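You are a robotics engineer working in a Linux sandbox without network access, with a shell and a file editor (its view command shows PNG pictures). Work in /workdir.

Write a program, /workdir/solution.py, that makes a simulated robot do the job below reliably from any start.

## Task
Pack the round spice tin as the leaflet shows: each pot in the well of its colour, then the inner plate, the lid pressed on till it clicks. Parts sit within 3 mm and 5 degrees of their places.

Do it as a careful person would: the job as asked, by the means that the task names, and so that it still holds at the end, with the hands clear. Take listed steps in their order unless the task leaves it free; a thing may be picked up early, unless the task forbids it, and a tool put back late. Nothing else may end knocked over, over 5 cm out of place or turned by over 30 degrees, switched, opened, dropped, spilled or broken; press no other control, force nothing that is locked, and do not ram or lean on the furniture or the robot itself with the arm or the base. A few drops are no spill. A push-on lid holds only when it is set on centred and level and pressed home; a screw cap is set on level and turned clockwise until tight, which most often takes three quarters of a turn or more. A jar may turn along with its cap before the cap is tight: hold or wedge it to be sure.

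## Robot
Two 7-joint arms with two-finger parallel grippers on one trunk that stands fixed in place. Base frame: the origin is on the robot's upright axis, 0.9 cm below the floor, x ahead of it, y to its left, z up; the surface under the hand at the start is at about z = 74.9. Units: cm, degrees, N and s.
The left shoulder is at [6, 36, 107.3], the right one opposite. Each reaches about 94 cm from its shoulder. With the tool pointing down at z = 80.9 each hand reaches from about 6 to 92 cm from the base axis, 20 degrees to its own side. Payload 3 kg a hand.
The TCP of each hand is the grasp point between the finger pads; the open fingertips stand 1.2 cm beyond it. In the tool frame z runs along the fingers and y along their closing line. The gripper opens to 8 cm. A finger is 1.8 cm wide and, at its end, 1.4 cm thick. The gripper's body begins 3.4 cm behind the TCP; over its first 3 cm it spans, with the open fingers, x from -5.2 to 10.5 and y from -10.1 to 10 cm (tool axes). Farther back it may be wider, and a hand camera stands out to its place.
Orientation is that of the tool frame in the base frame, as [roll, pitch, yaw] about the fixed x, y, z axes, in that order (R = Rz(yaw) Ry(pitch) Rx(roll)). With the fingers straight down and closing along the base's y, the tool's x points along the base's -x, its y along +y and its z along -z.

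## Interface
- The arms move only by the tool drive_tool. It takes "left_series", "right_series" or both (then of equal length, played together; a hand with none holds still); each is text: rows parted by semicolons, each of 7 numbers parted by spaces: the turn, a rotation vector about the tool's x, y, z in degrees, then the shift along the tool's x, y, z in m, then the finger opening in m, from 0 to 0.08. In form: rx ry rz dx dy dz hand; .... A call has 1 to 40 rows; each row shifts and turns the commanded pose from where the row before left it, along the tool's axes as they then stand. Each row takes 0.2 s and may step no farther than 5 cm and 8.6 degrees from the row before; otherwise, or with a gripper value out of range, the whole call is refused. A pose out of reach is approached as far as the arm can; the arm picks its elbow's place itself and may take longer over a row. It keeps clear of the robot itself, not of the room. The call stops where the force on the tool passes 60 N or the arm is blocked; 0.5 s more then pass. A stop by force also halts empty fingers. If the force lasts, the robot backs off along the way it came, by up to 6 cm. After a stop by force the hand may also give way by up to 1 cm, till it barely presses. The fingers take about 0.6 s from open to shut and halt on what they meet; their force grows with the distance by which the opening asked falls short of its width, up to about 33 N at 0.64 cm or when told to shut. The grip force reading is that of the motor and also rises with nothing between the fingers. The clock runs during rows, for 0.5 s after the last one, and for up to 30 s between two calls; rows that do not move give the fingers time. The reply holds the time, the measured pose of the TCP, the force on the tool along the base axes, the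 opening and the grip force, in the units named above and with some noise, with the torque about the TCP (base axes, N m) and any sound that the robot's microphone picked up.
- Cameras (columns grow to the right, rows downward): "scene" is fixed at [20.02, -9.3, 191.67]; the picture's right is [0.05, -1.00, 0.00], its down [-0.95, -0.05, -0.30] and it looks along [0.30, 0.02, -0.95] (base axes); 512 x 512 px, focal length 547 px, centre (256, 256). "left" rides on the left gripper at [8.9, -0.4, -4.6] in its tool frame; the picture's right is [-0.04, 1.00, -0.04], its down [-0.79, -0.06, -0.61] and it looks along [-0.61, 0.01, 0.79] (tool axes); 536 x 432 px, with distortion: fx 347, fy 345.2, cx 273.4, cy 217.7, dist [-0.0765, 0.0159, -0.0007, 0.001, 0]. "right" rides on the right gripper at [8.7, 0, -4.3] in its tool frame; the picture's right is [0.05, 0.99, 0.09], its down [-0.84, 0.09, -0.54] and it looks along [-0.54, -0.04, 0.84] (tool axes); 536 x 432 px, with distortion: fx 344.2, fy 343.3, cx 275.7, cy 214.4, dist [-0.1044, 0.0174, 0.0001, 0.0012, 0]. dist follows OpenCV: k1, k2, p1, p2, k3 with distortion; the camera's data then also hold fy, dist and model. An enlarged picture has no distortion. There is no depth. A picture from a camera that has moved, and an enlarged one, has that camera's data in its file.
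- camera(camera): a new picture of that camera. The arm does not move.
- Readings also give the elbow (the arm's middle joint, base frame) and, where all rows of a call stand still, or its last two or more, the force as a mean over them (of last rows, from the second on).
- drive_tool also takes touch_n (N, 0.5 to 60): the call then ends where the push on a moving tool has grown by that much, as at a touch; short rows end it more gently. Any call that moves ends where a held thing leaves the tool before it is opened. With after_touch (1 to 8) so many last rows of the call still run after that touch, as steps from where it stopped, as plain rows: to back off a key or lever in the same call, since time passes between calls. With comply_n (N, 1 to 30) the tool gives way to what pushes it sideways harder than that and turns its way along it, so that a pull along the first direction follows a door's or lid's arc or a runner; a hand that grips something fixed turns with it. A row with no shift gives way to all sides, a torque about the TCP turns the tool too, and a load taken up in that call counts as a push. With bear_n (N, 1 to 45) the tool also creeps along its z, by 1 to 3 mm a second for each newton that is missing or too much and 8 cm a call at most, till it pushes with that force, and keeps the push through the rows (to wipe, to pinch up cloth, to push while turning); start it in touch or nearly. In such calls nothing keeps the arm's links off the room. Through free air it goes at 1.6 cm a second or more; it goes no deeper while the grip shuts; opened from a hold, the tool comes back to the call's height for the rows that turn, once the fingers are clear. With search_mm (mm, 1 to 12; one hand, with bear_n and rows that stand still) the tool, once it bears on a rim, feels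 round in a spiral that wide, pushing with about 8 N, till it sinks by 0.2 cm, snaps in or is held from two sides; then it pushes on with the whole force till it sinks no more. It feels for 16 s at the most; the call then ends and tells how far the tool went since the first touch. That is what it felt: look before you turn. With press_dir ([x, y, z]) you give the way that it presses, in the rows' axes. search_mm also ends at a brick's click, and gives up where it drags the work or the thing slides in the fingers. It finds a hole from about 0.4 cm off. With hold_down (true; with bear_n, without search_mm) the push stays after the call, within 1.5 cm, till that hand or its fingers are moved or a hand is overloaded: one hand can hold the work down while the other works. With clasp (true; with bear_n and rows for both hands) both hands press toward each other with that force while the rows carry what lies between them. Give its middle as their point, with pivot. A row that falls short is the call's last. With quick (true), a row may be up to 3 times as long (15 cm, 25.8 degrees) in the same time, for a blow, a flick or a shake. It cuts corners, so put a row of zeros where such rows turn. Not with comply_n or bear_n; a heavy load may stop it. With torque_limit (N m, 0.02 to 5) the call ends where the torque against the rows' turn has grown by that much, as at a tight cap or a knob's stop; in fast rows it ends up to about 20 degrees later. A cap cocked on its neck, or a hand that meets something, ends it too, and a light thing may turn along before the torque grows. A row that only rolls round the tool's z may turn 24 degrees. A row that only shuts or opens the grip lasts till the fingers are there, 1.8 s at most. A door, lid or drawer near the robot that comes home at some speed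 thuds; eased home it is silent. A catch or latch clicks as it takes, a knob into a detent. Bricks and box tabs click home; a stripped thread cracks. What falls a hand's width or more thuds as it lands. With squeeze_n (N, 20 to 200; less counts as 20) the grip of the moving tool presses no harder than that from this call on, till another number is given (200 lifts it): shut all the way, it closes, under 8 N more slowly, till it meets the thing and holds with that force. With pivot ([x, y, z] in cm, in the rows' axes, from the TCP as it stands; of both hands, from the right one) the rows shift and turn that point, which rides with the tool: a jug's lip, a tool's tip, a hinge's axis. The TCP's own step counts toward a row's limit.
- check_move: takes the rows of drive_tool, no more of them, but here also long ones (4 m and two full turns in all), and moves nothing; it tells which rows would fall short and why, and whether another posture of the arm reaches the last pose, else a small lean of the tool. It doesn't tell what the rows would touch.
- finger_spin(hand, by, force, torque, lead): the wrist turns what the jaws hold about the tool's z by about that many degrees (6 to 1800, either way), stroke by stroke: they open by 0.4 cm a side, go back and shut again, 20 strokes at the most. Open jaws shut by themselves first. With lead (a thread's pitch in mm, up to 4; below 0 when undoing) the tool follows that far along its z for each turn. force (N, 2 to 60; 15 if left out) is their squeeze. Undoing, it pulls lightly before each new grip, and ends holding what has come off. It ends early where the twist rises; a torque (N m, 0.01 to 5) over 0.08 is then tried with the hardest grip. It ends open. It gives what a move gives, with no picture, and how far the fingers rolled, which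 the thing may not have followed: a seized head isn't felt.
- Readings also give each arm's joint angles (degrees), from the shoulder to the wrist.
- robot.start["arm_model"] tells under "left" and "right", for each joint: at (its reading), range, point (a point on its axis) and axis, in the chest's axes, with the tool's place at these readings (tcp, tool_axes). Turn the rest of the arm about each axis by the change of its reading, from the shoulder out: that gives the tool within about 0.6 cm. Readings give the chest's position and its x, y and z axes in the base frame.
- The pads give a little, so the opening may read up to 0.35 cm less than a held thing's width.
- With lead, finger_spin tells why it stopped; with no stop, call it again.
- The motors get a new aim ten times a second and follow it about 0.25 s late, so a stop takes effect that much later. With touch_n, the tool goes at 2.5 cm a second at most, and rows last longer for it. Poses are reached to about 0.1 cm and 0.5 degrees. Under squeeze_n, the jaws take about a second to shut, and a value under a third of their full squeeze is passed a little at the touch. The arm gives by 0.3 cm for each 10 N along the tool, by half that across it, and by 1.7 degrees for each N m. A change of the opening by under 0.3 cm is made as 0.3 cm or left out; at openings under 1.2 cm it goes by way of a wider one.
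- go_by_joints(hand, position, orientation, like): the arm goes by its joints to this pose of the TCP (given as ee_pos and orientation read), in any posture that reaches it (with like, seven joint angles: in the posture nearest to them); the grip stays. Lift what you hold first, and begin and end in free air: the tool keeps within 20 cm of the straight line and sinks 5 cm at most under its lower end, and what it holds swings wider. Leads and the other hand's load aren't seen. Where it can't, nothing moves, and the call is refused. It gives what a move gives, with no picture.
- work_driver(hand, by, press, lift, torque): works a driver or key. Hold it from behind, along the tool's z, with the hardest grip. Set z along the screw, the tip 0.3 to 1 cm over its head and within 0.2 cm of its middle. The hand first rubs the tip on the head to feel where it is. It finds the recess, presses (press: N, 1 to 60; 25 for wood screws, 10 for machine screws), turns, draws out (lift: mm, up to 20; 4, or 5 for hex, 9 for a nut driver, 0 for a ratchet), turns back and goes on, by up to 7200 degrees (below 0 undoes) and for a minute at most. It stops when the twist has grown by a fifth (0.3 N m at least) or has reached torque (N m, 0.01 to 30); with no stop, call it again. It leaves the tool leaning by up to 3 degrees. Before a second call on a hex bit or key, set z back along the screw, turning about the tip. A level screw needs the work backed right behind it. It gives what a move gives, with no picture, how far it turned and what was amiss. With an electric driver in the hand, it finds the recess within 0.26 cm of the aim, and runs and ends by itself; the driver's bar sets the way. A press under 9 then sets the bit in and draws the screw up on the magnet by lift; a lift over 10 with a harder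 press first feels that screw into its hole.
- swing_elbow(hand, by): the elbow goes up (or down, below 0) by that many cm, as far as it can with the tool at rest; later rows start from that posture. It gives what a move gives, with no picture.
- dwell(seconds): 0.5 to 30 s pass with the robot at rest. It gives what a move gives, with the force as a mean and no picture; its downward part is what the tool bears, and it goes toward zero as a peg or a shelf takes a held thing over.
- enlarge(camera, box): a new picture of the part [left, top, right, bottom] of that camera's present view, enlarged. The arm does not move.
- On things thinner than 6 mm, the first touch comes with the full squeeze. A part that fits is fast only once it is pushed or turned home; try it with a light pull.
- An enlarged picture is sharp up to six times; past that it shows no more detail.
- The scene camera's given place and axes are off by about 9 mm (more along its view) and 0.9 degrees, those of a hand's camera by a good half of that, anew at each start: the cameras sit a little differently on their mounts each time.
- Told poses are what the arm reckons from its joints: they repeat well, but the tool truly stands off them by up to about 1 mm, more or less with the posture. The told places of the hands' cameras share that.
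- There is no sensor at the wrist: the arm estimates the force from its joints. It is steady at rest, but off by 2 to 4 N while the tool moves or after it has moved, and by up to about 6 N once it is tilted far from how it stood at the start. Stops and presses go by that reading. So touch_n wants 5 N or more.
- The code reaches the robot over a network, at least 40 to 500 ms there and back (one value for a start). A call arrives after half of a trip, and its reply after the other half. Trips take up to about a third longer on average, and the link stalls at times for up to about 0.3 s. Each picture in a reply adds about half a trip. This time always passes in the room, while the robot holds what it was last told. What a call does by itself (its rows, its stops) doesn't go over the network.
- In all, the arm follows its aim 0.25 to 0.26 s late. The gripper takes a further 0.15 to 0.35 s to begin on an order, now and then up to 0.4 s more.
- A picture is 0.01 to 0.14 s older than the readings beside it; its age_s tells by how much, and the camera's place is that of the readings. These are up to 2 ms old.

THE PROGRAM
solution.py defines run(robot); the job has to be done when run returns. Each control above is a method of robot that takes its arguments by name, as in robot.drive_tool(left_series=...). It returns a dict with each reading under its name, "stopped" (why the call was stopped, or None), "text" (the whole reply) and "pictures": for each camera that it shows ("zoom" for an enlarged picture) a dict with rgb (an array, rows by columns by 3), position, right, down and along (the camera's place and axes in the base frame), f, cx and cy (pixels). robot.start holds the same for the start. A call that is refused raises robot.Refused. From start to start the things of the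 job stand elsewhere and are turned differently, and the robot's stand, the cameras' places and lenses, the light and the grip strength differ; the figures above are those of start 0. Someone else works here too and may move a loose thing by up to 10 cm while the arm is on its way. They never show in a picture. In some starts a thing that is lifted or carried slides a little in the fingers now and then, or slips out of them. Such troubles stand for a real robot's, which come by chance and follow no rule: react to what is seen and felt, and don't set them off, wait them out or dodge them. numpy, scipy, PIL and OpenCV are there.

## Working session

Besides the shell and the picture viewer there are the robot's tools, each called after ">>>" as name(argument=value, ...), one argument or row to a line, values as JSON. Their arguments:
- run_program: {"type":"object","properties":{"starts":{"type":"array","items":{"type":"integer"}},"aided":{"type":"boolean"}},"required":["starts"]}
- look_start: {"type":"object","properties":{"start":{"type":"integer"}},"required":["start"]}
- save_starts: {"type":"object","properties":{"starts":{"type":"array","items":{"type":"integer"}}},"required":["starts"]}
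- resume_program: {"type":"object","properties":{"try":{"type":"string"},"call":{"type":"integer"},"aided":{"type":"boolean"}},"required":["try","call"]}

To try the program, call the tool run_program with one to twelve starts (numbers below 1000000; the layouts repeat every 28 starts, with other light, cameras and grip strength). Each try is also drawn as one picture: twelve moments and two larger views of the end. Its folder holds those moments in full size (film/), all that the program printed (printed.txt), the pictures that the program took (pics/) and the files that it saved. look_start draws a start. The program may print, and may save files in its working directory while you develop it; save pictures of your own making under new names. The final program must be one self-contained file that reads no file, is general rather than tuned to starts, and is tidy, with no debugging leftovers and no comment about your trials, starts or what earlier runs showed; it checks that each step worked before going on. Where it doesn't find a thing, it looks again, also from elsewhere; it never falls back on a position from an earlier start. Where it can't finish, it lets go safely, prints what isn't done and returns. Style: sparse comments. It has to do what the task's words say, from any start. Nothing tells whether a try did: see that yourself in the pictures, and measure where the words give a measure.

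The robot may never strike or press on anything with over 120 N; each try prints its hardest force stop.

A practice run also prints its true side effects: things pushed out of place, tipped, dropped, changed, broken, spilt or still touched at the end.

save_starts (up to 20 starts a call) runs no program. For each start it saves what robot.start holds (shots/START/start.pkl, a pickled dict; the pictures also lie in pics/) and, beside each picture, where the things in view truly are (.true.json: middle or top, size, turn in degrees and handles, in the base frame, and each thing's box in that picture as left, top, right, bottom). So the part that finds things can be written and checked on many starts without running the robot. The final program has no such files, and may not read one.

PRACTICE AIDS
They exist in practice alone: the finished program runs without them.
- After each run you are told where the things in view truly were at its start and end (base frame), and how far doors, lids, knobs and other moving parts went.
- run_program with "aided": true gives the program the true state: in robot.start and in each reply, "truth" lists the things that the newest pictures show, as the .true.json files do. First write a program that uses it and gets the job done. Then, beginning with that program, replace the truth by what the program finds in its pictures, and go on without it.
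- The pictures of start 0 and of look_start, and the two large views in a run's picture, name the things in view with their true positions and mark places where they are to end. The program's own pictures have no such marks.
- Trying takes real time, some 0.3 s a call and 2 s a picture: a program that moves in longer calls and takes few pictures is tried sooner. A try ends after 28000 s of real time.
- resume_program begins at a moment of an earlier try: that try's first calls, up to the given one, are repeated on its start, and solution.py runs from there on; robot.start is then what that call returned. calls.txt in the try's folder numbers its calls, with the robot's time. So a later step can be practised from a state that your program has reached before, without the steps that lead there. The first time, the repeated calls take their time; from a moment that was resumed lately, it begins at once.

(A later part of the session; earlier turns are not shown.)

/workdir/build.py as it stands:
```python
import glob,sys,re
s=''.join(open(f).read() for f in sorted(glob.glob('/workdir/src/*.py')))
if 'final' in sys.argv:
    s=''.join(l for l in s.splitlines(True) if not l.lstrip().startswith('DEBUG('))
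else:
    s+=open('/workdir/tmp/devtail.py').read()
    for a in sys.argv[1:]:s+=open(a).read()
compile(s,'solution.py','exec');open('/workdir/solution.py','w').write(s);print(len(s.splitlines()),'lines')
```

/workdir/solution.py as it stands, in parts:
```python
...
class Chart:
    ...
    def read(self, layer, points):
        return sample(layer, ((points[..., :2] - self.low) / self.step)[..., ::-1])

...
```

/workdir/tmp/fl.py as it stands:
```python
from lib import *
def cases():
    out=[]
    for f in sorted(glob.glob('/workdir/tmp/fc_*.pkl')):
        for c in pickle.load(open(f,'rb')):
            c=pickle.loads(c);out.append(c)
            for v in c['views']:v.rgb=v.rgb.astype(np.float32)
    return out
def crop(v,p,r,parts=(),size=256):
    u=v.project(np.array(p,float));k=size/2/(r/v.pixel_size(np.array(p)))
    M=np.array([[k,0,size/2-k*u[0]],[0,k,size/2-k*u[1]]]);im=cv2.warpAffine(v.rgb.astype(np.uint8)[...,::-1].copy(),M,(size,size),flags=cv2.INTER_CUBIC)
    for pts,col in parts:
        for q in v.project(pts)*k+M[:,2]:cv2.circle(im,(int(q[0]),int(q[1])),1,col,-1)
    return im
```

>>> run_program(
  starts=[59,60,61,62,63,64,65,66,67,68],
)

```text
start 59: the program ran to its end; ended at 633 s after 263 calls; force stops 0; side effects: none; picture: runs/020_start59/film.png
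truly, at the start (base frame, cm): round spice tin middle [56.2, -1.4, 77.3], turned 20.0 degrees; mustard pot middle [69.5, 28.9, 75.7], turned -73.0 degrees; rock salt pot middle [77.8, -9.8, 75.7], turned 105.0 degrees; chilli pot middle [82.5, -39.4, 75.7], turned -53.0 degrees; salt pot middle [57.7, -39.5, 75.7], turned -38.0 degrees; ajwain pot middle [71.4, 21.6, 75.7], turned -70.0 degrees; turmeric pot middle [73.3, -27.2, 75.7], turned 84.0 degrees; fennel pot middle [80.1, 29.2, 75.7], turned -69.0 degrees; brass inner plate middle [58.1, -26.2, 74.2], turned 96.0 degrees; spice tin lid middle [48.6, 29.4, 74.8], turned 75.0 degrees; steel tumbler middle [47.3, -50.3, 77.9], turned 89.0 degrees; vacuum flask middle [76.4, 8.2, 86.5], turned -141.0 degrees
truly, at the end (base frame, cm): round spice tin middle [56.2, -1.4, 77.3], turned 20.0 degrees; spice tin lid middle [56.2, -1.4, 82.3], turned 38.0 degrees
pink pot: it isn't where it was; looking again
The tin is packed and its lid has clicked.

start 60: the program ran to its end; ended at 671 s after 310 calls; force stops 0; side effects: none; picture: runs/020_start60/film.png
truly, at the start (base frame, cm): round spice tin middle [55.9, 0.2, 77.5], turned 94.0 degrees; salt pot middle [88.4, -32.4, 75.9], turned 43.0 degrees; rock salt pot middle [54.9, 34.1, 75.9], turned 167.0 degrees; chilli pot middle [84.7, -19.4, 75.9], turned -65.0 degrees; fennel pot middle [81.3, 43.9, 75.9], turned -144.0 degrees; ajwain pot middle [74.0, -0.6, 75.9], turned 29.0 degrees; turmeric pot middle [69.6, -42.2, 75.9], turned 14.0 degrees; mustard pot middle [85.2, -1.4, 75.9], turned -115.0 degrees; brass inner plate middle [75.0, 26.6, 74.4], turned 97.0 degrees; spice tin lid middle [68.5, -25.1,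 74.9], turned 76.0 degrees; kitchen roll middle [45.0, 47.0, 84.9], turned -173.0 degrees
truly, at the end (base frame, cm): round spice tin middle [55.8, 0.2, 77.5], turned 94.0 degrees; brass inner plate middle [55.9, 0.2, 80.3], turned 59.0 degrees; spice tin lid middle [55.8, 0.2, 82.5], turned 111.0 degrees
black pot: it isn't where it was; looking again
brown pot: it slipped out of the fingers; looking again
The tin is packed and its lid has clicked.

start 61: the program ran to its end; ended at 600 s after 244 calls; force stops 0; side effects: none; picture: runs/020_start61/film.png
truly, at the start (base frame, cm): round spice tin middle [61.0, 0.7, 77.9], turned 98.0 degrees; salt pot middle [58.9, 50.2, 76.1], turned -175.0 degrees; rock salt pot middle [77.4, -6.1, 76.1], turned 178.0 degrees; chilli pot middle [76.7, 32.9, 76.1], turned -137.0 degrees; fennel pot middle [67.7, -38.2, 76.1], turned 177.0 degrees; ajwain pot middle [77.2, -33.8, 76.1], turned 29.0 degrees; turmeric pot middle [69.7, 14.4, 76.1], turned 71.0 degrees; mustard pot middle [47.0, -40.0, 76.1], turned -119.0 degrees; brass inner plate middle [50.0, 27.8, 74.5], turned -98.0 degrees; spice tin lid middle [60.2, -22.4, 75.1], turned 99.0 degrees
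truly, at the end (base frame, cm): round spice tin middle [61.0, 0.7, 77.9], turned 98.0 degrees; brass inner plate middle [61.0, 0.7, 80.8], turned -120.0 degrees; spice tin lid middle [61.0, 0.7, 83.2], turned 130.0 degrees
brown pot: it isn't where it was; looking again
The tin is packed and its lid has clicked.

start 62: the program ran to its end; ended at 605 s after 257 calls; force stops 0; side effects: none; picture: runs/020_start62/film.png
truly, at the start (base frame, cm): round spice tin middle [62.6, 3.1, 77.8], turned -83.0 degrees; mustard pot middle [49.2, 46.8, 76.2], turned 66.0 degrees; rock salt pot middle [78.3, 13.2, 76.2], turned -27.0 degrees; chilli pot middle [88.3, -24.6, 76.2], turned -162.0 degrees; ajwain pot middle [81.2, 33.2, 76.2], turned -68.0 degrees; turmeric pot middle [61.7, 55.0, 76.2], turned -42.0 degrees; salt pot middle [64.7, -36.3, 76.2], turned -137.0 degrees; fennel pot middle [49.4, -40.2, 76.2], turned 90.0 degrees; brass inner plate middle [66.6, -20.0, 74.7], turned -95.0 degrees; spice tin lid middle [55.9, 27.1, 75.2], turned 75.0 degrees; pepper mill middle [83.0, -41.7, 82.7], turned 52.0 degrees; kitchen roll middle [72.7, 45.4, 85.2], turned -121.0 degrees
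truly, at the end (base frame, cm): round spice tin middle [62.8, 3.4, 77.8], turned -86.0 degrees; spice tin lid middle [62.8, 3.4, 82.8], turned 45.0 degrees
red pot: it slipped out of the fingers; looking again
The tin is packed and its lid has clicked.

start 63: the program ran to its end; ended at 527 s after 252 calls; force stops 0; side effects: none; picture: runs/020_start63/film.png
truly, at the start (base frame, cm): round spice tin middle [66.1, 2.4, 79.5], turned -104.0 degrees; fennel pot middle [93.2, -21.9, 77.7], turned -56.0 degrees; ajwain pot middle [67.9, 42.8, 77.7], turned 158.0 degrees; chilli pot middle [46.7, 42.5, 77.7], turned 28.0 degrees; salt pot middle [77.3, -38.0, 77.7], turned -155.0 degrees; mustard pot middle [74.1, -20.7, 77.7], turned 176.0 degrees; rock salt pot middle [68.0, -36.7, 77.7], turned 43.0 degrees; turmeric pot middle [73.4, 22.8, 77.7], turned -60.0 degrees; brass inner plate middle [54.0, 24.6, 76.0], turned -81.0 degrees; spice tin lid middle [57.8, -18.7, 76.6], turned 97.0 degrees
truly, at the end (base frame, cm): round spice tin middle [66.0, 2.3, 79.5], turned -104.0 degrees; brass inner plate middle [66.0, 2.2, 82.5], turned -102.0 degrees; spice tin lid middle [66.0, 2.3, 85.0], turned 109.0 degrees
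The tin is packed and its lid has clicked.

start 64: the program ran to its end; ended at 498 s after 238 calls; force stops 0; side effects: none; picture: runs/020_start64/film.png
truly, at the start (base frame, cm): round spice tin middle [58.9, -3.4, 77.7], turned -77.0 degrees; rock salt pot middle [52.9, -46.5, 76.0], turned 10.0 degrees; ajwain pot middle [77.0, -7.3, 76.0], turned 112.0 degrees; chilli pot middle [65.6, -46.2, 76.0], turned 26.0 degrees; turmeric pot middle [77.8, -26.2, 76.0], turned -100.0 degrees; mustard pot middle [82.7, 34.3, 76.0], turned 118.0 degrees; fennel pot middle [60.1, 34.8, 76.0], turned -59.0 degrees; salt pot middle [69.8, 20.8, 76.0], turned 91.0 degrees; brass inner plate middle [50.2, 22.0, 74.4], turned 173.0 degrees; spice tin lid middle [57.4, -27.0, 75.0], turned 76.0 degrees; vacuum flask middle [87.1, -35.3, 86.6], turned -176.0 degrees; leaflet middle [93.7, -4.8, 86.3], turned -89.0 degrees
truly, at the end (base frame, cm): round spice tin middle [58.9, -3.4, 77.7], turned -77.0 degrees; brass inner plate middle [58.8, -3.5, 80.6], turned 151.0 degrees; spice tin lid middle [58.9, -3.4, 83.0], turned 96.0 degrees
green pot: it slipped out of the fingers; looking again
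The tin is packed and its lid has clicked.

start 65: the program ran to its end; ended at 643 s after 276 calls; force stops 0; side effects: none; picture: runs/020_start65/film.png
truly, at the start (base frame, cm): round spice tin middle [69.7, 0.1, 78.7], turned 167.0 degrees; rock salt pot middle [48.7, -47.0, 77.1], turned -118.0 degrees; fennel pot middle [64.5, -44.1, 77.1], turned 163.0 degrees; chilli pot middle [81.2, 22.3, 77.1], turned 0.0 degrees; turmeric pot middle [79.0, 36.1, 77.1], turned -45.0 degrees; mustard pot middle [92.0, 31.7, 77.1], turned -63.0 degrees; salt pot middle [82.1, -31.2, 77.1], turned -77.0 degrees; ajwain pot middle [93.1, -41.8, 77.1], turned -61.0 degrees; brass inner plate middle [58.2, 27.3, 75.7], turned 5.0 degrees; spice tin lid middle [60.3, -24.0, 76.2], turned 118.0 degrees
truly, at the end (base frame, cm): round spice tin middle [69.6, 0.1, 78.7], turned 166.0 degrees; brass inner plate middle [69.7, 0.1, 81.4], turned -31.0 degrees; spice tin lid middle [69.6, 0.1, 83.6], turned 135.0 degrees
pink pot: it isn't where it was; looking again
The tin is packed and its lid has clicked.

start 66: the program ran to its end; ended at 912 s after 334 calls; force stops 0; side effects: none; picture: runs/020_start66/film.png
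truly, at the start (base frame, cm): round spice tin middle [72.4, -12.2, 78.2], turned -33.0 degrees; ajwain pot middle [89.9, -55.8, 76.6], turned -171.0 degrees; fennel pot middle [84.2, -46.7, 76.6], turned 74.0 degrees; chilli pot middle [83.7, 12.3, 76.6], turned 23.0 degrees; mustard pot middle [73.6, 16.2, 76.6], turned 72.0 degrees; salt pot middle [79.4, -36.8, 76.6], turned -168.0 degrees; turmeric pot middle [82.4, 35.5, 76.6], turned -176.0 degrees; rock salt pot middle [63.2, -62.5, 76.6], turned -42.0 degrees; brass inner plate middle [59.6, 17.4, 75.0], turned 105.0 degrees; spice tin lid middle [63.6, -38.3, 75.6], turned 84.0 degrees; water bottle middle [92.7, 24.1, 87.4], turned 156.0 degrees
truly, at the end (base frame, cm): round spice tin middle [72.3, -12.2, 78.2], turned -33.0 degrees; brass inner plate middle [72.3, -12.3, 80.9], turned 76.0 degrees; spice tin lid middle [72.3, -12.2, 83.2], turned 116.0 degrees
green pot: it slipped out of the fingers; looking again
yellow pot: it slipped out of the fingers; looking again
The tin is packed and its lid has clicked.

start 67: the program ran to its end; ended at 810 s after 352 calls; force stops 0; side effects: none; picture: runs/020_start67/film.png
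truly, at the start (base frame, cm): round spice tin middle [60.1, 22.4, 78.6], turned -171.0 degrees; fennel pot middle [87.8, 34.7, 77.0], turned 128.0 degrees; salt pot middle [80.9, 23.3, 77.0], turned 85.0 degrees; chilli pot middle [70.4, -23.1, 77.0], turned 81.0 degrees; mustard pot middle [79.6, -3.3, 77.0], turned -88.0 degrees; ajwain pot middle [60.3, 62.6, 77.0], turned 32.0 degrees; turmeric pot middle [78.7, -22.4, 77.0], turned 147.0 degrees; rock salt pot middle [70.7, -1.1, 77.0], turned -78.0 degrees; brass inner plate middle [49.3, -8.3, 75.5], turned 78.0 degrees; spice tin lid middle [72.6, 44.0, 76.0], turned -10.0 degrees; vacuum flask middle [49.5, 46.8, 87.8], turned -84.0 degrees; pepper mill middle [70.8, -41.5, 83.5], turned -61.0 degrees
truly, at the end (base frame, cm): round spice tin middle [60.0, 22.4, 78.6], turned -170.0 degrees; spice tin lid middle [60.0, 22.4, 83.5], turned -32.0 degrees; vacuum flask middle [49.5, 46.8, 87.8], turned -84.0 degrees
red pot: it isn't where it was; looking again
brown pot: no hand can reach its seat; looking again
The tin is packed and its lid has clicked.

start 68: the program ran to its end; ended at 602 s after 293 calls; force stops 0; side effects: none; picture: runs/020_start68/film.png
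truly, at the start (base frame, cm): round spice tin middle [68.0, -19.2, 77.3], turned 16.0 degrees; mustard pot middle [85.0, -31.6, 75.6], turned -47.0 degrees; rock salt pot middle [37.6, 15.1, 75.6], turned -160.0 degrees; chilli pot middle [79.4, 14.3, 75.6], turned 45.0 degrees; ajwain pot middle [63.3, 23.6, 75.6], turned -64.0 degrees; turmeric pot middle [88.5, -43.9, 75.6], turned -41.0 degrees; salt pot middle [83.8, -18.7, 75.6], turned 56.0 degrees; fennel pot middle [88.9, -62.7, 75.6], turned -157.0 degrees; brass inner plate middle [58.8, 0.8, 74.1], turned 93.0 degrees; spice tin lid middle [61.4, -48.0, 74.6], turned -82.0 degrees; oil bottle middle [39.4, -56.2, 85.6], turned 37.0 degrees
truly, at the end (base frame, cm): round spice tin middle [68.0, -19.1, 77.3], turned 16.0 degrees; brass inner plate middle [68.0, -19.2, 80.1], turned 73.0 degrees; spice tin lid middle [68.0, -19.1, 82.4], turned -55.0 degrees
The tin is packed and its lid has clicked.
```

```bash
cd /workdir/runs; grep -H -i -E "leant|blocked|thud" 020_*/log.txt | cut -c1-210 | head -20; echo; grep -B12 -A3 "no hand" 020_start67/log.txt | cut -c1-170; echo; grep -H grasp 020_*/log.txt | awk '{for(i=1;i<=NF;i++)if($i=="grasp"&&$(i+2)>30)print}' | cut -c1-170; grep -H " route" 020_*/log.txt | awk '$(NF-1)>12' | cut -c1-120 | head -30; cat ../tmp/ver.py
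```

```text
020_start66/log.txt:236   drive left 29 [70.48 35.88 94.49] [1.43 -0.15 13.06] [0.10 -1.30 2.30] 0.00 stopped in row 21 (left hand): the held thing left the tool; the commanded pose is now the measured one ['he

264  see brown 0.88 0.77 [-0.01 -0.01 -0.00]
265   drive left 9 [60.29 62.52 79.68] [0.00 -0.05 0.01] [3.00 -0.60 4.70] 3.20
266   drive left 3 [60.30 62.52 79.68] [0.01 0.00 0.00] [2.90 -0.90 5.00] 1.36
267   drive left 5 [60.26 62.62 82.14] [-0.04 0.10 -0.04] [1.00 -3.70 1.70] 1.36
267  relay 4.34 [65.00 3.96 79.60] 45.00 0.00
267  route left 6 20.39 0.56 15.62
268   drive left 35 [64.80 3.89 82.04] [-0.20 -0.07 -0.06] [-0.70 -0.20 2.00] 1.36
269   drive left 4 [64.98 3.99 80.63] [-0.02 0.03 0.03] [0.50 -0.60 2.00] 1.36
270   drive left 16 [65.05 3.95 79.67] [0.05 -0.01 1.27] [-0.60 -2.90 4.40] 1.36 stopped in row 9 (left hand): the force on the tool changed by as much as was asked; the 
271   drive left 1 [65.05 3.98 79.75] [0.00 0.03 -0.02] [-1.20 -3.10 2.60] 1.36
272   drive left 3 [65.06 4.00 79.72] [0.01 0.02 -0.03] [-0.70 -2.60 2.50] 2.36
273   drive left 6 [65.27 -0.98 84.71] [-0.12 -0.04 0.04] [0.70 -0.60 0.60] 2.36
273 TROUBLE brown no hand can reach its seat
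274   drive left 3 [64.46 -0.44 90.42] [0.05 0.00 -0.06] [-0.20 -3.30 1.10] 2.36
274  look [60.06 22.43 82.59] 1.22
274  route left 0 1.20 0.00 33.71

020_start66/log.txt: 54 grasp brown 120.14 right -13.31 [0.41 -0.10 -0.91] [-0.42 0.00 -0.91] 1.42 4.37 0.00 False
020_start66/log.txt:154 grasp green 65.02 right 156.16 [0.24 -0.10 -0.97] [0.43 -0.00 0.90] 5.30 52.36 0.00 False
020_start66/log.txt:226 grasp yellow 34.82 left 29.61 [0.12 0.07 -0.99] [-0.14 0.00 -0.99] 1.42 0.04 0.00 False
020_start59/log.txt:  2  route right 27 5065.44 657.45 54.00
020_start59/log.txt:  3  route left 0 1861.37 253.78 52.00
020_start60/log.txt:  2  route right 0 1801.56 246.76 54.00
020_start61/log.txt:  3  route left 0 3712.15 483.10 52.00
020_start62/log.txt:  2  route right 0 2502.43 330.94 54.00
020_start64/log.txt:  2  route right 0 3029.51 396.99 54.00
020_start65/log.txt:  2  route right 0 571.07 103.34 54.00
020_start65/log.txt:  3  route left 0 955.38 152.41 52.00
020_start66/log.txt:  2  route right 0 74.10 14.44 54.00
020_start66/log.txt: 61  route right 28 339.20 37.50 30.05
020_start66/log.txt:143  route right 16 145.82 26.07 11.62
020_start66/log.txt:228  route left 21 196.93 36.69 54.07
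020_start66/log.txt:235  route left 0 687.99 23.04 33.50
020_start67/log.txt:  2  route right 0 268.42 50.09 54.00
020_start67/log.txt:  3  route left 0 2714.99 357.55 52.00
020_start68/log.txt:  2  route right 0 449.52 83.03 54.00
# empty wells | last view before the plate | leaflet icons, of unaided runs: python3 ver.py RUN:x,y,z ...
from fl import *
import json
ims=[]
for a in sys.argv[1:]:
    s,xy=a.split(':');c=np.array(list(map(float,xy.split(','))));V=[]
    for f in sorted(glob.glob(f'/workdir/runs/{s}/pics/*t.json')):
        d=json.load(open(f));d['rgb']=cv2.imread(f[:-4]+'png')[...,::-1];V.append(View(d,Camera()))
    top=c+4.2*UP;good=[]
    for v in V:
        if v.shows(c+6.5*around(16)).all() and norm(v.eye-top)<36 and unit(v.eye-top)[2]>.8:
            t=tone(v.colours(c+6*around(60)))
            if np.ptp(np.quantile(t[:,0],[.05,.95]))>.85:good.append(v)
    g=lattice(-span(10,.1),-span(10,.1),[0.])[:,:,0]
    for v,z in ((good[0],-2.4),(good[-1],-.2)):
        im=(255*(sample(v.rgb,v.project(c+z*UP+g))/255)**.8).astype(np.uint8)[...,::-1].copy();cv2.putText(im,s[9:],(2,14),0,.5,(255,255,255),1);ims.append(im)
grid(ims,8,'g.png',201,201)
```

```bash
cd /workdir/tmp; timeout 550 python3 ver.py 020_start59:56.2,-1.4,77.3 020_start60:55.9,0.2,77.5 020_start61:61,0.7,77.9 020_start62:62.6,3.1,77.8 020_start63:66.1,2.4,79.5 020_start64:58.9,-3.4,77.7 020_start65:69.7,0.1,78.7 020_start66:72.4,-12.2,78.2 020_start67:60.1,22.4,78.6 020_start68:68,-19.2,77.3
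```

```text
(no output)
```

View /workdir/tmp/g.png

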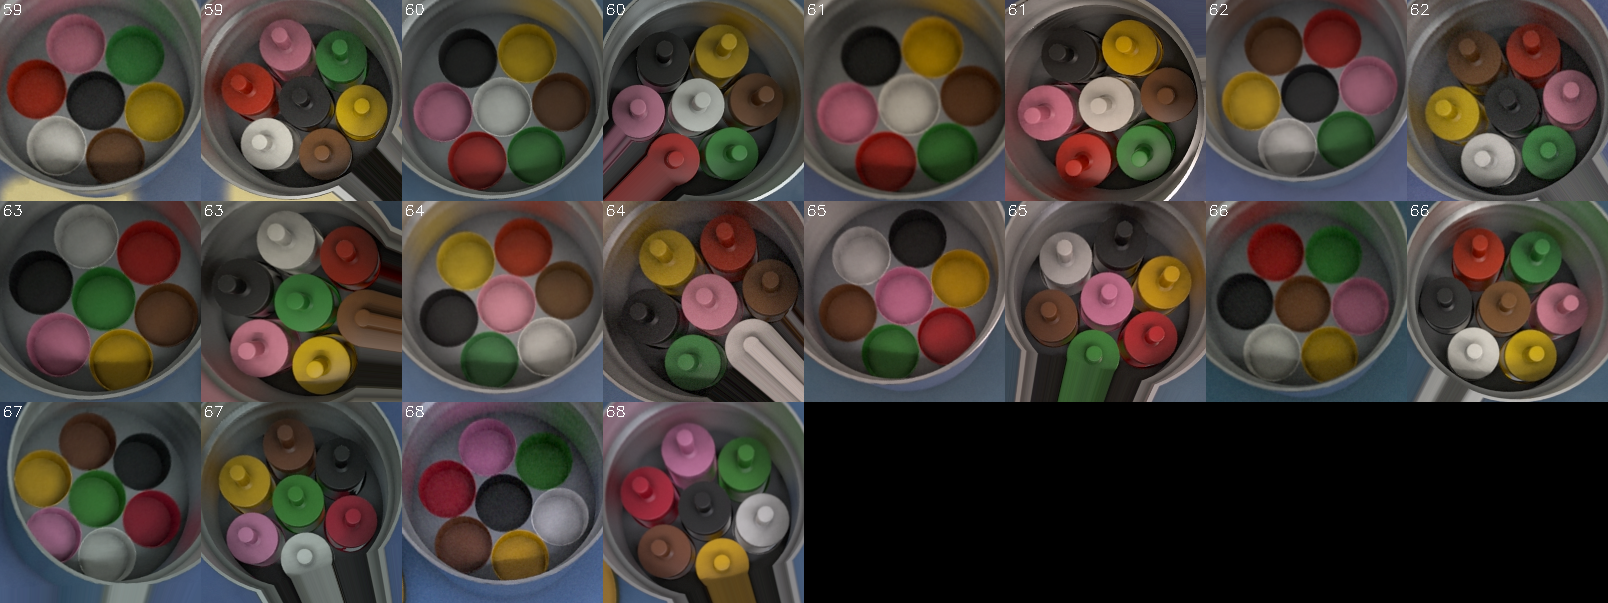

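```bash
cd /workdir; python3 build.py final; sed -n '1,/^class Chart/p' solution.py
```

```text
1958 lines
"""Packs the spice tin: pots in the leaflet's order, then the inner plate, then the lid.

Lengths are in cm, in the base frame. Parts are described for a tin of radius 10;
the common scale, the table's height and the cameras' mounts are measured on the spot.
"""
import contextlib
import itertools
import re
from collections import namedtuple

import cv2
import numpy as np
from scipy import ndimage
from scipy.optimize import least_squares, linear_sum_assignment
from scipy.spatial.distance import cdist
from scipy.spatial.transform import Rotation, Slerp

UP = np.array([0.0, 0.0, 1.0])
SIDES = {"left": 1, "right": -1}
FINGERTIP, PALM = 1.2, 3.4

# A ring is a circular edge: radius, height, and the half on which a camera above sees it.
# A drum is a solid piece: inner and outer radius, bottom and top.
FAR, ALL, NEAR = -1, 0, 1
Shape = namedtuple("Shape", "radius top face knob height seat rings drums")
POT = Shape(2.8, 3.56, 3.6, 0.75, 5.3, 0.6,
            ((2.8, 3.56, FAR), (2.8, 2.92, NEAR), (2.66, 0.2, NEAR), (0.75, 5.27, FAR)),
            ((0, 2.68, 0, 2.92), (0, 2.8, 2.92, 3.6), (0, 0.75, 3.6, 5.3)))
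PLATE = Shape(9.5, 1.0, 0.4, 0.9, 2.1, 6.2,
              ((9.48, 1.0, FAR), (9.48, 0.18, NEAR), (0.85, 2.05, FAR)),
              ((0, 9.5, 0, 0.4), (9.2, 9.5, 0.4, 1.0), (0, 0.9, 0.4, 2.1)))
LID = Shape(10.05, 1.0, 1.0, 1.2, 3.2, 8.0,
            ((10.07, 0.94, FAR), (10.07, 0.85, NEAR), (1.16, 3.13, FAR)),
            ((0, 10.05, 0, 1.0), (0, 1.2, 1.0, 3.2)))
TIN = Shape(10.0, 8.7, 8.7, 0.0, 8.7, 0.0,
            ((10.01, 8.7, FAR), (10.01, 8.55, NEAR), (9.73, 8.7, FAR), (9.68, 8.72, NEAR)),
            ((0, 10.0, 0, 0.6), (9.7, 10.0, 0.6, 8.75), (9.2, 9.7, 5.8, 6.2)))
WELL_PITCH, WELL_RADIUS, WELL_TOP = 6.23, 3.05, 2.0
LEDGE_RADIUS = 9.2
WELLS = np.array([[0, 0, 0]] + [[WELL_PITCH * np.cos(a), WELL_PITCH * np.sin(a), 0]
                                for a in np.radians(range(0, 360, 60))])
COLOURS = {"red": (142, 34, 30), "pink": (178, 102, 131), "yellow": (163, 129, 20),
           "green": (46, 104, 48), "brown": (88, 56, 36), "white": (172, 172, 172),
           "black": (33, 33, 33)}


class Trouble(Exception):
    """A step did not work out."""


def norm(v):
    return np.linalg.norm(v, axis=-1)


def unit(v):
    return v / (norm(v)[..., None] + 1e-12)


def wrap(angle):
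    return (angle + np.pi) % (2 * np.pi) - np.pi


def bearing(v):
    return np.arctan2(v[..., 1], v[..., 0])


def turn(vector):
    return cv2.Rodrigues(np.asarray(vector, float))[0]


def turn_vector(matrix):
    return Rotation.from_matrix(matrix).as_rotvec()


def tilting(axis):
    """The shortest turn from upright to this axis, as a vector."""
    return unit(np.cross(UP, axis)) * np.arccos(np.clip(axis[2], -1, 1))


def heading(angle):
    return np.stack([np.cos(angle), np.sin(angle), np.zeros_like(angle, float)], -1)


def around(count):
    return heading(np.linspace(0, 2 * np.pi, count, endpoint=False))


def lattice(*axes):
    return np.stack(np.meshgrid(*axes, indexing="ij"), -1)


def span(reach, step):
    count = int(round(reach / step))
    return np.arange(-count, count + 1) * step


def at_height(point, z):
    return np.array([point[0], point[1], z], float)


def sample(image, pixels):
    flat = pixels.reshape(-1, 2).astype(np.float32)
    count = len(flat)
    width = min(max(count, 1), 4096)
    block = np.zeros((count // width + 1, width, 2), np.float32)
    block.reshape(-1, 2)[:count] = flat
    out = cv2.remap(image, block, None, cv2.INTER_LINEAR, borderMode=cv2.BORDER_REPLICATE)
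    return out.reshape(-1, *image.shape[2:])[:count].reshape(pixels.shape[:-1] + image.shape[2:])


class Part:
    """A round part; pos is the middle of its underside."""

    def __init__(self, name, shape, pos, scale, spin=(0.0, 0.0, 0.0)):
        self.name, self.shape, self.scale = name, shape, scale
        self.pos, self.spin = np.array(pos, float), np.array(spin, float)

    def moved(self, pos, spin=None):
        return Part(self.name, self.shape, pos, self.scale, self.spin if spin is None else spin)

    @property
    def radius(self):
        return self.shape.radius * self.scale

    @property
    def axis(self):
        return turn(self.spin)[:, 2]

    @property
    def tilt(self):
        return np.degrees(np.arccos(np.clip(self.axis[2], -1, 1)))

    @property
    def tipped(self):
        return self.shape == POT and self.tilt > 30

    def place(self, local):
        return self.pos + self.scale * np.asarray(local) @ turn(self.spin).T

    def local(self, points):
        return (points - self.pos) @ turn(self.spin) / self.scale

    @property
    def bottom(self):
        """The height of its lowest point."""
        slant = np.sqrt(max(1 - self.axis[2] ** 2, 0))
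        return min(self.place(z * UP)[2] - radius * self.scale * slant
                   for _, radius, *ends in self.shape.drums for z in ends)

    def swung(self, vector):
        """Turned about its knob."""
        knob = (self.shape.height - 0.6) * UP
        turned = self.moved(self.pos, turn_vector(turn(vector) @ turn(self.spin)))
        return turned.moved(self.pos + self.place(knob) - turned.place(knob))

    def gap(self, points, exact=False):
        """The points' distance from the cylinder round the part, or from the part itself."""
        local = self.local(points)
        out, z = norm(local[..., :2]), local[..., 2]
        drums = self.shape.drums if exact else [(0, self.shape.radius, 0, self.shape.height)]
        return self.scale * np.min([np.hypot(out - np.clip(out, inner, outer), z - np.clip(z, low, high))
                                    for inner, outer, low, high in drums], axis=0)

    def rims(self):
        return self.place(np.vstack([radius * around(int(14 * radius)) + z * UP
                                     for inner, outer, low, high in self.shape.drums
                                     for radius in (inner, outer) for z in (low, high)]))

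    def skin(self):
        """Points spread densely over a part that is made of full drums."""
        rings = [(radius, z) for _, radius, low, high in self.shape.drums for z in np.arange(low, high, 0.2)]
        rings += [(out, z) for _, radius, *ends in self.shape.drums for z in ends for out in np.arange(radius, 0, -0.2)]
        return self.place(np.vstack([radius * around(int(30 * radius)) + z * UP for radius, z in rings]))

    def hides(self, eye, points, margin=0.15):
        """Which of the points lie behind this part as seen from eye."""
        eye, points = self.local(eye), self.local(points)
        ray = eye - points
        rise = np.where(abs(ray[..., 2]) < 1e-6, 1e-6, ray[..., 2])
        nearest = -(points[..., :2] * ray[..., :2]).sum(-1) / ((ray[..., :2] ** 2).sum(-1) + 1e-9)

        def level(z):
            return np.clip((z - points[..., 2]) / rise, 0, 1)

        def off_axis(t):
            return norm(points[..., :2] + t[..., None] * ray[..., :2])

        def meets(radius, top):
            low, high = np.minimum(level(0), level(top)), np.maximum(level(0), level(top))
            return (high > low) & (off_axis(np.clip(nearest, low, high)) < radius + margin)

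        solid = meets(self.shape.radius, self.shape.top)
        if self.shape != TIN:
            return solid | meets(self.shape.knob, self.shape.height)
        walled = (off_axis(level(TIN.top)) > 9.55) | (
            (off_axis(level(PLATE.seat)) > LEDGE_RADIUS - margin) & (points[..., 2] < PLATE.seat - 0.3))
        return np.where(norm(points[..., :2]) < 9.7, walled, solid)

    def outline(self, view, others=(), wells=True):
        """Local points and tangents of the edges that this view should show, and their share of all."""
        points, tangents = contour(self.shape, self.local(view.eye), wells)
        placed = self.place(points)
        keep = view.shows(placed, [p for p in others if p.name != self.name])
        if self.shape == TIN:
            keep &= (points[:, 2] > WELL_TOP + 1) | ~self.hides(view.eye, placed)
        return points[keep], tangents[keep], keep.mean()


def contour(shape, eye, wells=False):
    """Points and tangents of a shape's edges as seen from eye, all in the shape's frame."""
    rings = [(np.zeros(3), *ring) for ring in shape.rings]
    if shape == TIN and wells:
        rings += [(middle, WELL_RADIUS, WELL_TOP, ALL) for middle in WELLS]
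    points, tangents = [], []
    for middle, radius, z, side in rings:
        if eye[2] < z:
            side = NEAR if z > min(ring[2] for ring in rings) else ALL
        out = around(int(30 * radius ** 0.7))
        out = out[(out @ (eye - middle) - radius) * side >= 0]
        points.append(middle + radius * out + z * UP)
        tangents.append(np.cross(UP, out))
    aside = norm(eye[:2])
    for (_, radius, low, high), side in itertools.product(shape.drums, (-1, 1)):
        if radius < min(aside, 3):
            levels = np.arange(high - 0.2, low + 0.2, -0.25 * norm(eye) / aside)
            points.append(radius * heading(bearing(eye) + side * np.arccos(radius / aside)) + levels[:, None] * UP)
            tangents.append(np.tile(UP, (len(levels), 1)))
    points, tangents = np.vstack(points), np.vstack(tangents)
    behind = (points[:, 2] > shape.face) & ((points[:, 2] - shape.face) * aside < (shape.face - eye[2]) * shape.radius)
    return points[~behind], tangents[~behind]


class Camera:
    """What is learnt about a camera: its mount's error (shift, turn) and its colour cast."""

    def __init__(self):
        self.mount = np.zeros(6)
        self.gain = np.ones(3, np.float32)


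class View:
    def __init__(self, picture, camera, tool=None):
        self.camera, self.tool = camera, tool
        self.rgb = picture["rgb"].astype(np.float32)
        self.told_eye = np.array(picture["position"], float)
        u, _, v = np.linalg.svd(np.array([picture["right"], picture["down"], picture["along"]], float))
        self.told_axes = u @ v
        self.focal = np.array([picture["f"], picture.get("fy", picture["f"])])
        self.centre = np.array([picture["cx"], picture["cy"]]) - 0.5
        self.dist = np.array(picture.get("dist", np.zeros(5)), float)
        self.fields = {}
        self.mask_fingers()

    def mask_fingers(self, margin=0.25):
        self.clear = np.zeros(self.rgb.shape[:2], np.uint8)
        self.clear[3:-3, 3:-3] = 255
        if self.tool is None:
            return
        pos, axes, opening = self.tool
        for side, (low, high, thick) in itertools.product((-1, 1), ((-1, FINGERTIP, 1.5), (-3.4, -1, 3.2))):
            box = lattice([-1 - margin, 1 + margin], side * (opening / 2 + np.array([-margin, thick + margin])),
                          [low, high + margin]).reshape(-1, 3)
            corners = np.clip(self.project(pos + box @ axes.T), -3000, 3000).astype(np.int32)
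            cv2.fillConvexPoly(self.clear, cv2.convexHull(corners), 0)

    @property
    def eye(self):
        return self.told_eye + self.camera.mount[:3] @ self.told_axes

    def project(self, points, mount=None):
        mount = self.camera.mount if mount is None else mount
        q = (points - self.told_eye - mount[:3] @ self.told_axes) @ (turn(mount[3:]) @ self.told_axes).T
        depth = np.maximum(q[..., 2], 1e-2)
        x, y = q[..., 0] / depth, q[..., 1] / depth
        k1, k2, p1, p2, k3 = self.dist
        r2 = np.minimum(x * x + y * y, 2.2)
        gain = 1 + r2 * (k1 + r2 * (k2 + r2 * k3)) + 2 * np.clip(p1 * y + p2 * x, -0.01, 0.01)
        return np.stack([x * gain + p2 * r2, y * gain + p1 * r2], -1) * self.focal + self.centre

    def pixel_size(self, point):
        return norm(point - self.eye) / self.focal[0]

    def shows(self, points, parts=()):
        seen = sample(self.clear, self.project(points)) > 250
        for part in parts:
            seen &= ~part.hides(self.eye, points)
        return seen

    def colours(self, points):
        return sample(self.rgb, self.project(points)) * self.camera.gain

    def field(self, blur):
        if blur not in self.fields:
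            self.fields[blur] = edge_field(self.rgb, blur) * (self.clear[..., None] > 0)
        return self.fields[blur]

    def normals(self, points, tangents):
        along = self.project(points + 0.01 * tangents) - self.project(points)
        return unit(along[:, ::-1] * [-1, 1])

    def agreement(self, points, normals, blur=0.8):
        """From -1 to 1: how clearly an edge with the given normal runs through each point."""
        doubled = np.stack([normals[:, 0] ** 2 - normals[:, 1] ** 2, 2 * normals.prod(1)], -1)
        return (sample(self.field(blur), self.project(points)) * doubled).sum(-1)

    def edges(self, points, normals, reach):
        """The nearest clear edge across each point, in pixels, and whether there is one."""
        steps = span(reach + 2, 0.25)
        start = self.project(points)
        line = start[:, None] + steps[:, None] * normals[:, None]
        beside = (normals[:, ::-1] * [-1, 1])[:, None]
        profile = sum(sample(self.rgb, line + k * beside) for k in (-1.2, 0, 1.2)) / 3
        slope = 4 * norm(ndimage.gaussian_filter1d(profile, 2.4, axis=1, order=1, mode="nearest"))
        peak = (slope == ndimage.maximum_filter1d(slope, 7, axis=1)) & (abs(steps) <= reach)
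        merit = slope * peak * np.exp(-(steps / reach) ** 2)
        row, best = np.arange(len(start)), np.clip(merit.argmax(1), 1, len(steps) - 2)
        before, here, after = (slope[row, best + k] for k in (-1, 0, 1))
        shift = steps[best] + 0.25 * np.clip((after - before) / (2 * (2 * here - before - after) + 1e-6), -1, 1)
        found = start + shift[:, None] * normals
        return found, peak[row, best] & (here > 3.5) & (sample(self.clear, found) > 250)


def edge_field(rgb, blur):
    """Edge direction as (cos 2a, sin 2a), fading out where the contrast is low."""
    image = cv2.GaussianBlur(np.sqrt(rgb + 10), (0, 0), blur)
    gx, gy = (cv2.Sobel(image, -1, *order, scale=(blur + 0.5) / 8) for order in ((1, 0), (0, 1)))
    xx, yy, xy = (cv2.transform(a, np.ones((1, 3))) for a in (gx * gx, gy * gy, gx * gy))
    return np.stack([xx - yy, 2 * xy], -1) / (xx + yy + 0.09)[..., None]


def match(view, part, reach, others=(), rise=0.0, wells=True):
    """Slides the part's outline over the picture; gives the best place and its score."""
    local, tangents, _ = part.outline(view, others, wells)
    if len(local) < 12:
        return part, 0.0
    stride = 1 + len(local) // 220
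    points = part.place(local[::stride])
    normals = view.normals(points, tangents[::stride] @ turn(part.spin).T)
    pixel = view.pixel_size(points.mean(0))
    blur = 0.8 if pixel > 0.08 else 1.6
    step = 1.2 * blur * pixel
    shifts = lattice(span(reach, step), span(reach, step), span(rise, 2 * step)).reshape(-1, 3)
    scores = view.agreement(points + shifts[:, None], normals, blur).mean(1)
    return part.moved(part.pos + shifts[scores.argmax()]), scores.max()


def trace(view, part, reach, others=(), wells=True):
    """Pairs outline points with picture edges: local points, pixels, normals, number sought."""
    local, tangents, _ = part.outline(view, others, wells)
    if not len(local):
        return local, np.zeros((0, 2)), np.zeros((0, 2)), 0
    points = part.place(local)
    normals = view.normals(points, tangents @ turn(part.spin).T)
    pixels, found = view.edges(points, normals, reach)
    return local[found], pixels[found], normals[found], len(local)


def refine(views, part, freedom, others=(), frame=np.eye(3), reaches=(4, 2.5, 1.5)):
    """Fits the pose to the edges; gives it with the share of the outline that lies on edges.

    freedom: about how far the part may shift (cm) along the frame's axes and turn (rad) about them.
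    """
    freedom = np.array(freedom, float)
    free = freedom > 0

    def posed(x):
        change = np.zeros(6)
        change[free] = x * freedom[free]
        return part.moved(part.pos + frame @ change[:3]).swung(frame @ change[3:])

    def misfit(x):
        trial = posed(x)
        return np.concatenate([((view.project(trial.place(local)) - pixels) * normals).sum(1)
                               for view, (local, pixels, normals, _) in zip(views, traces)] + [0.5 * x])

    x = np.zeros(free.sum())
    for reach in reaches:
        traces = [trace(view, posed(x), reach, others) for view in views]
        x = least_squares(misfit, x, loss="soft_l1", f_scale=0.3, xtol=1e-4, ftol=1e-5).x
    sought = sum(t[3] for t in traces)
    return posed(x), (abs(misfit(x)[:-len(x)]) < 0.9).sum() / max(sought, 20)


class Chart:
```

```bash
cd /workdir; grep -v "^ *DEBUG(" src/b_g_fallen.py; awk 'length>120' solution.py | wc -l; grep -n -i -E "debug|truth|open\(|pickle|ERR\(|BUMP|HEARD" solution.py | head; python3 - <<'E'
import ast,re,collections
s=open('/workdir/solution.py').read();t=ast.parse(s);c=collections.Counter(re.findall(r'[A-Za-z_]\w*',s))
for n in ast.walk(t):
    if isinstance(n,(ast.FunctionDef,ast.ClassDef)) and c[n.name]==1:print('unused',n.name)
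    if isinstance(n,ast.alias) and c[(n.asname or n.name).split('.')[0]]==1:print('unused import',n.name)
    if isinstance(n,ast.Attribute) and isinstance(n.ctx,ast.Store) and c[n.attr]==1:print('unused attr',n.attr)
    if isinstance(n,ast.FunctionDef):
        st={x.id for x in ast.walk(n) if isinstance(x,ast.Name) and isinstance(x.ctx,ast.Store)}|{a.arg for a in n.args.args};ld={x.id for x in ast.walk(n) if isinstance(x,ast.Name) and isinstance(x.ctx,ast.Load)}
        if st-ld-{'_','self'}:print(n.name,st-ld-{'_','self'})
for n in t.body:
    if isinstance(n,ast.Assign):
        for x in ast.walk(n.targets[0]):
            if isinstance(x,ast.Name) and c[x.id]==1:print('unused const',x.id)
E
```

```text
class PoseSearch:
    """Finds a part in any pose: random poses are scored on edges and colour, and the best are improved."""

    TINTS = {**COLOURS, "plate": (125, 95, 30), "lid": (125, 125, 125)}
    SPICES = {"red": (120, 42, 44), "pink": (150, 100, 102), "yellow": (175, 115, 36), "green": (78, 100, 52),
              "brown": (85, 66, 44)}
    ELEVATIONS = np.radians(np.arange(-85, 90, 10))

    def __init__(self, views, part, table, others):
        self.views, self.part, self.table, self.others = views, part, table, others
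        self.random = np.random.default_rng(0)
        self.middle = part.shape.top / 2 * UP
        self.patterns = np.array([self.pattern(elevation) for elevation in self.ELEVATIONS])
        self.tints, wanted = [], shade([self.TINTS[part.name], {**self.TINTS, **self.SPICES}[part.name]])
        for view in views:
            gaps = norm(shade(cv2.GaussianBlur(view.rgb, (0, 0), 1) * view.camera.gain)[..., None, :] - wanted).min(-1)
            self.tints.append(np.clip((0.36 - gaps) / 0.18, 0, 1) * (view.clear > 0))

    def pattern(self, elevation):
        """Seen from this elevation: 40 points on edges, their 40 tangents, 16 on the part's colour, 24 off it."""
        shape, sight = self.part.shape, np.array([np.cos(elevation), 0, np.sin(elevation)])
        points, tangents = contour(shape, self.middle + 27 * sight)
        some = np.linspace(0, len(points) - 1, 40).astype(int)
        near = shape.radius * heading(np.linspace(-1.2, 1.2, 16))
        face = shape.radius * around(16) * np.tile([[0.55], [0.88]], (8, 1)) + shape.top * (elevation > 0) * UP
        beyond = 1.13 * shape.radius * around(24) + shape.top * UP
        if shape == POT:
            beyond[:, 2] = np.where(beyond[:, 0] * elevation > 0, -0.3, shape.top + 0.3)
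        tinted = near + (shape.top - 0.33) * UP if -0.5 < elevation < 0.2 else face
        return self.part.scale * np.vstack([points[some] - self.middle, tangents[some],
                                            tinted - self.middle, beyond - self.middle])

    def half_height(self, axes):
        upright = abs(axes[:, 2]).clip(0, 1)
        return self.part.radius * np.sqrt(1 - upright ** 2) + self.middle[2] * self.part.scale * upright

    def score(self, middles, axes, blur):
        total = 0
        for view, tint in zip(self.views, self.tints):
            sight = unit(view.eye - middles)
            rise = (sight * axes).sum(1)
            ahead = unit(sight - rise[:, None] * axes)
            pattern = self.patterns[abs(np.arcsin(rise)[:, None] - self.ELEVATIONS).argmin(1)]
            pattern = pattern @ np.stack([ahead, np.cross(axes, ahead), axes], 1)
            points = (middles[:, None] + pattern[:, :40]).reshape(-1, 3)
            edges = view.agreement(points, view.normals(points, pattern[:, 40:80].reshape(-1, 3)), blur)
            tinted = sample(tint, view.project(middles[:, None] + pattern[:, 80:]))
            total += edges.reshape(-1, 40).mean(1) + 0.6 * tinted[:, :16].mean(1) - 0.3 * tinted[:, 16:].mean(1)
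        sunk = self.table - 0.3 + self.half_height(axes) - middles[:, 2]
        cuts = [0.85 * self.middle[2] * self.part.scale - other.gap(middles, True) for other in self.others]
        return total / len(self.views) - np.maximum(np.max([sunk, *cuts], axis=0), 0)

    def scatter(self, centre, reach, count):
        """Random poses on the table or on the other parts; those are kept that have the right colour near."""
        axes = unit(self.random.normal(size=(count, 3)))
        if self.part.shape == POT:
            axes[1::4] = unit(axes[1::4] * [1, 1, 0])
        else:
            axes = unit(axes + 1.02 * UP)
        axes[::8] = UP * (1 - 1e-9)
        middles = at_height(centre, self.table) + self.random.uniform(-reach, reach, (count, 3)) * [1, 1, 0]
        props = [(other.gap(middles + [0, 0, other.pos[2] - self.table]) < self.part.radius)
                 * (other.place(other.shape.height * UP)[2] - self.table) for other in self.others]
        lift = np.max(props, axis=0) * self.random.uniform(0, 1, count) ** 2
        middles[:, 2] += self.half_height(axes) + lift
        caps = middles + 0.8 * self.middle[2] * self.part.scale * axes
        tinted = sum(sample(cv2.GaussianBlur(cv2.dilate(tint, np.ones((35, 35))), (0, 0), 8), view.project(caps))
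                     for view, tint in zip(self.views, self.tints))
        kept = np.argsort(-tinted + self.random.uniform(0, 0.3, count))[:count // 8]
        return middles[kept], axes[kept]

    def distinct(self, middles, axes, scores, grain, count):
        """The numbers of the best poses in each of five ranges of tilt, of which no two are alike."""
        order = np.argsort(-scores)
        cells = np.round(np.hstack([middles / self.part.radius, axes])[order] / grain)
        order = order[np.sort(np.unique(cells, axis=0, return_index=True)[1])]
        ranges = np.round(np.arccos(axes[order, 2]) * 4 / np.pi)
        return np.concatenate([order[ranges == k][:count] for k in range(5)])

    def knob_score(self, part):
        """The knob tells a pot's cap from its base, and the plate from the tin's rim."""
        total = 0.0
        for view in self.views:
            local, tangents, _ = part.outline(view, self.others)
            knob = norm(local[:, :2]) < 1.5
            if knob.sum() > 5:
                points = part.place(local[knob])
                total += view.agreement(points, view.normals(points, tangents[knob] @ turn(part.spin).T)).mean() - 0.25
        return 0.6 * total / len(self.views)

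    def judge(self, guess):
        found, share = refine(self.views, guess, [0.3, 0.3, 0.3, 0.1, 0.1, 0], self.others, turn(guess.spin), (3, 1.5))
        score = self.score(found.place(self.middle)[None], found.axis[None], 0.8)[0] + self.knob_score(found)
        levels = self.table + np.array([0, found.shape.seat * found.scale])
        score += 0.15 * (found.tilt < 4 and abs(found.pos[2] - levels).min() < 0.35)
        return score + share, found

    def find(self, centre, hunch):
        """How well the best pose near centre fits, and the part in that pose; hunch is one more pose to try."""
        batches = [self.scatter(centre, 13, 16000) for _ in range(70)]
        scores = np.concatenate([self.score(*batch, 2.4) for batch in batches])
        middles, axes = np.hstack(batches)
        grain = 0.3 if self.part.shape == POT else 0.08
        for count, blur, steps in ((1000, 2.4, np.geomspace(0.2, 0.06, 22)), (250, 1.6, np.geomspace(0.1, 0.02, 30)),
                                   (40, 0.8, np.geomspace(0.05, 0.004, 70))):
            kept = self.distinct(middles, axes, scores, grain, count)
            middles, axes = middles[kept], axes[kept]
            scores = self.score(middles, axes, blur)
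            for step in steps:
                shifted = middles + self.random.normal(0, 0.7 * step * self.part.radius, middles.shape)
                turned = unit(axes + self.random.normal(0, step, axes.shape))
                trial = self.score(shifted, turned, blur)
                better = trial > scores
                middles[better], axes[better], scores[better] = shifted[better], turned[better], trial[better]
        kept = self.distinct(middles, axes, scores, grain, 10)
        guesses = [self.part.moved(middle - self.middle[2] * self.part.scale * axis, tilting(axis))
                   for middle, axis in zip(middles[kept], axes[kept])]
        return max(map(self.judge, guesses + [hunch]), key=lambda option: option[0])
0
1198:            self.clicked |= bool(re.search("heard:.*(snap|click)", reply["text"]))
unused colour_name
```

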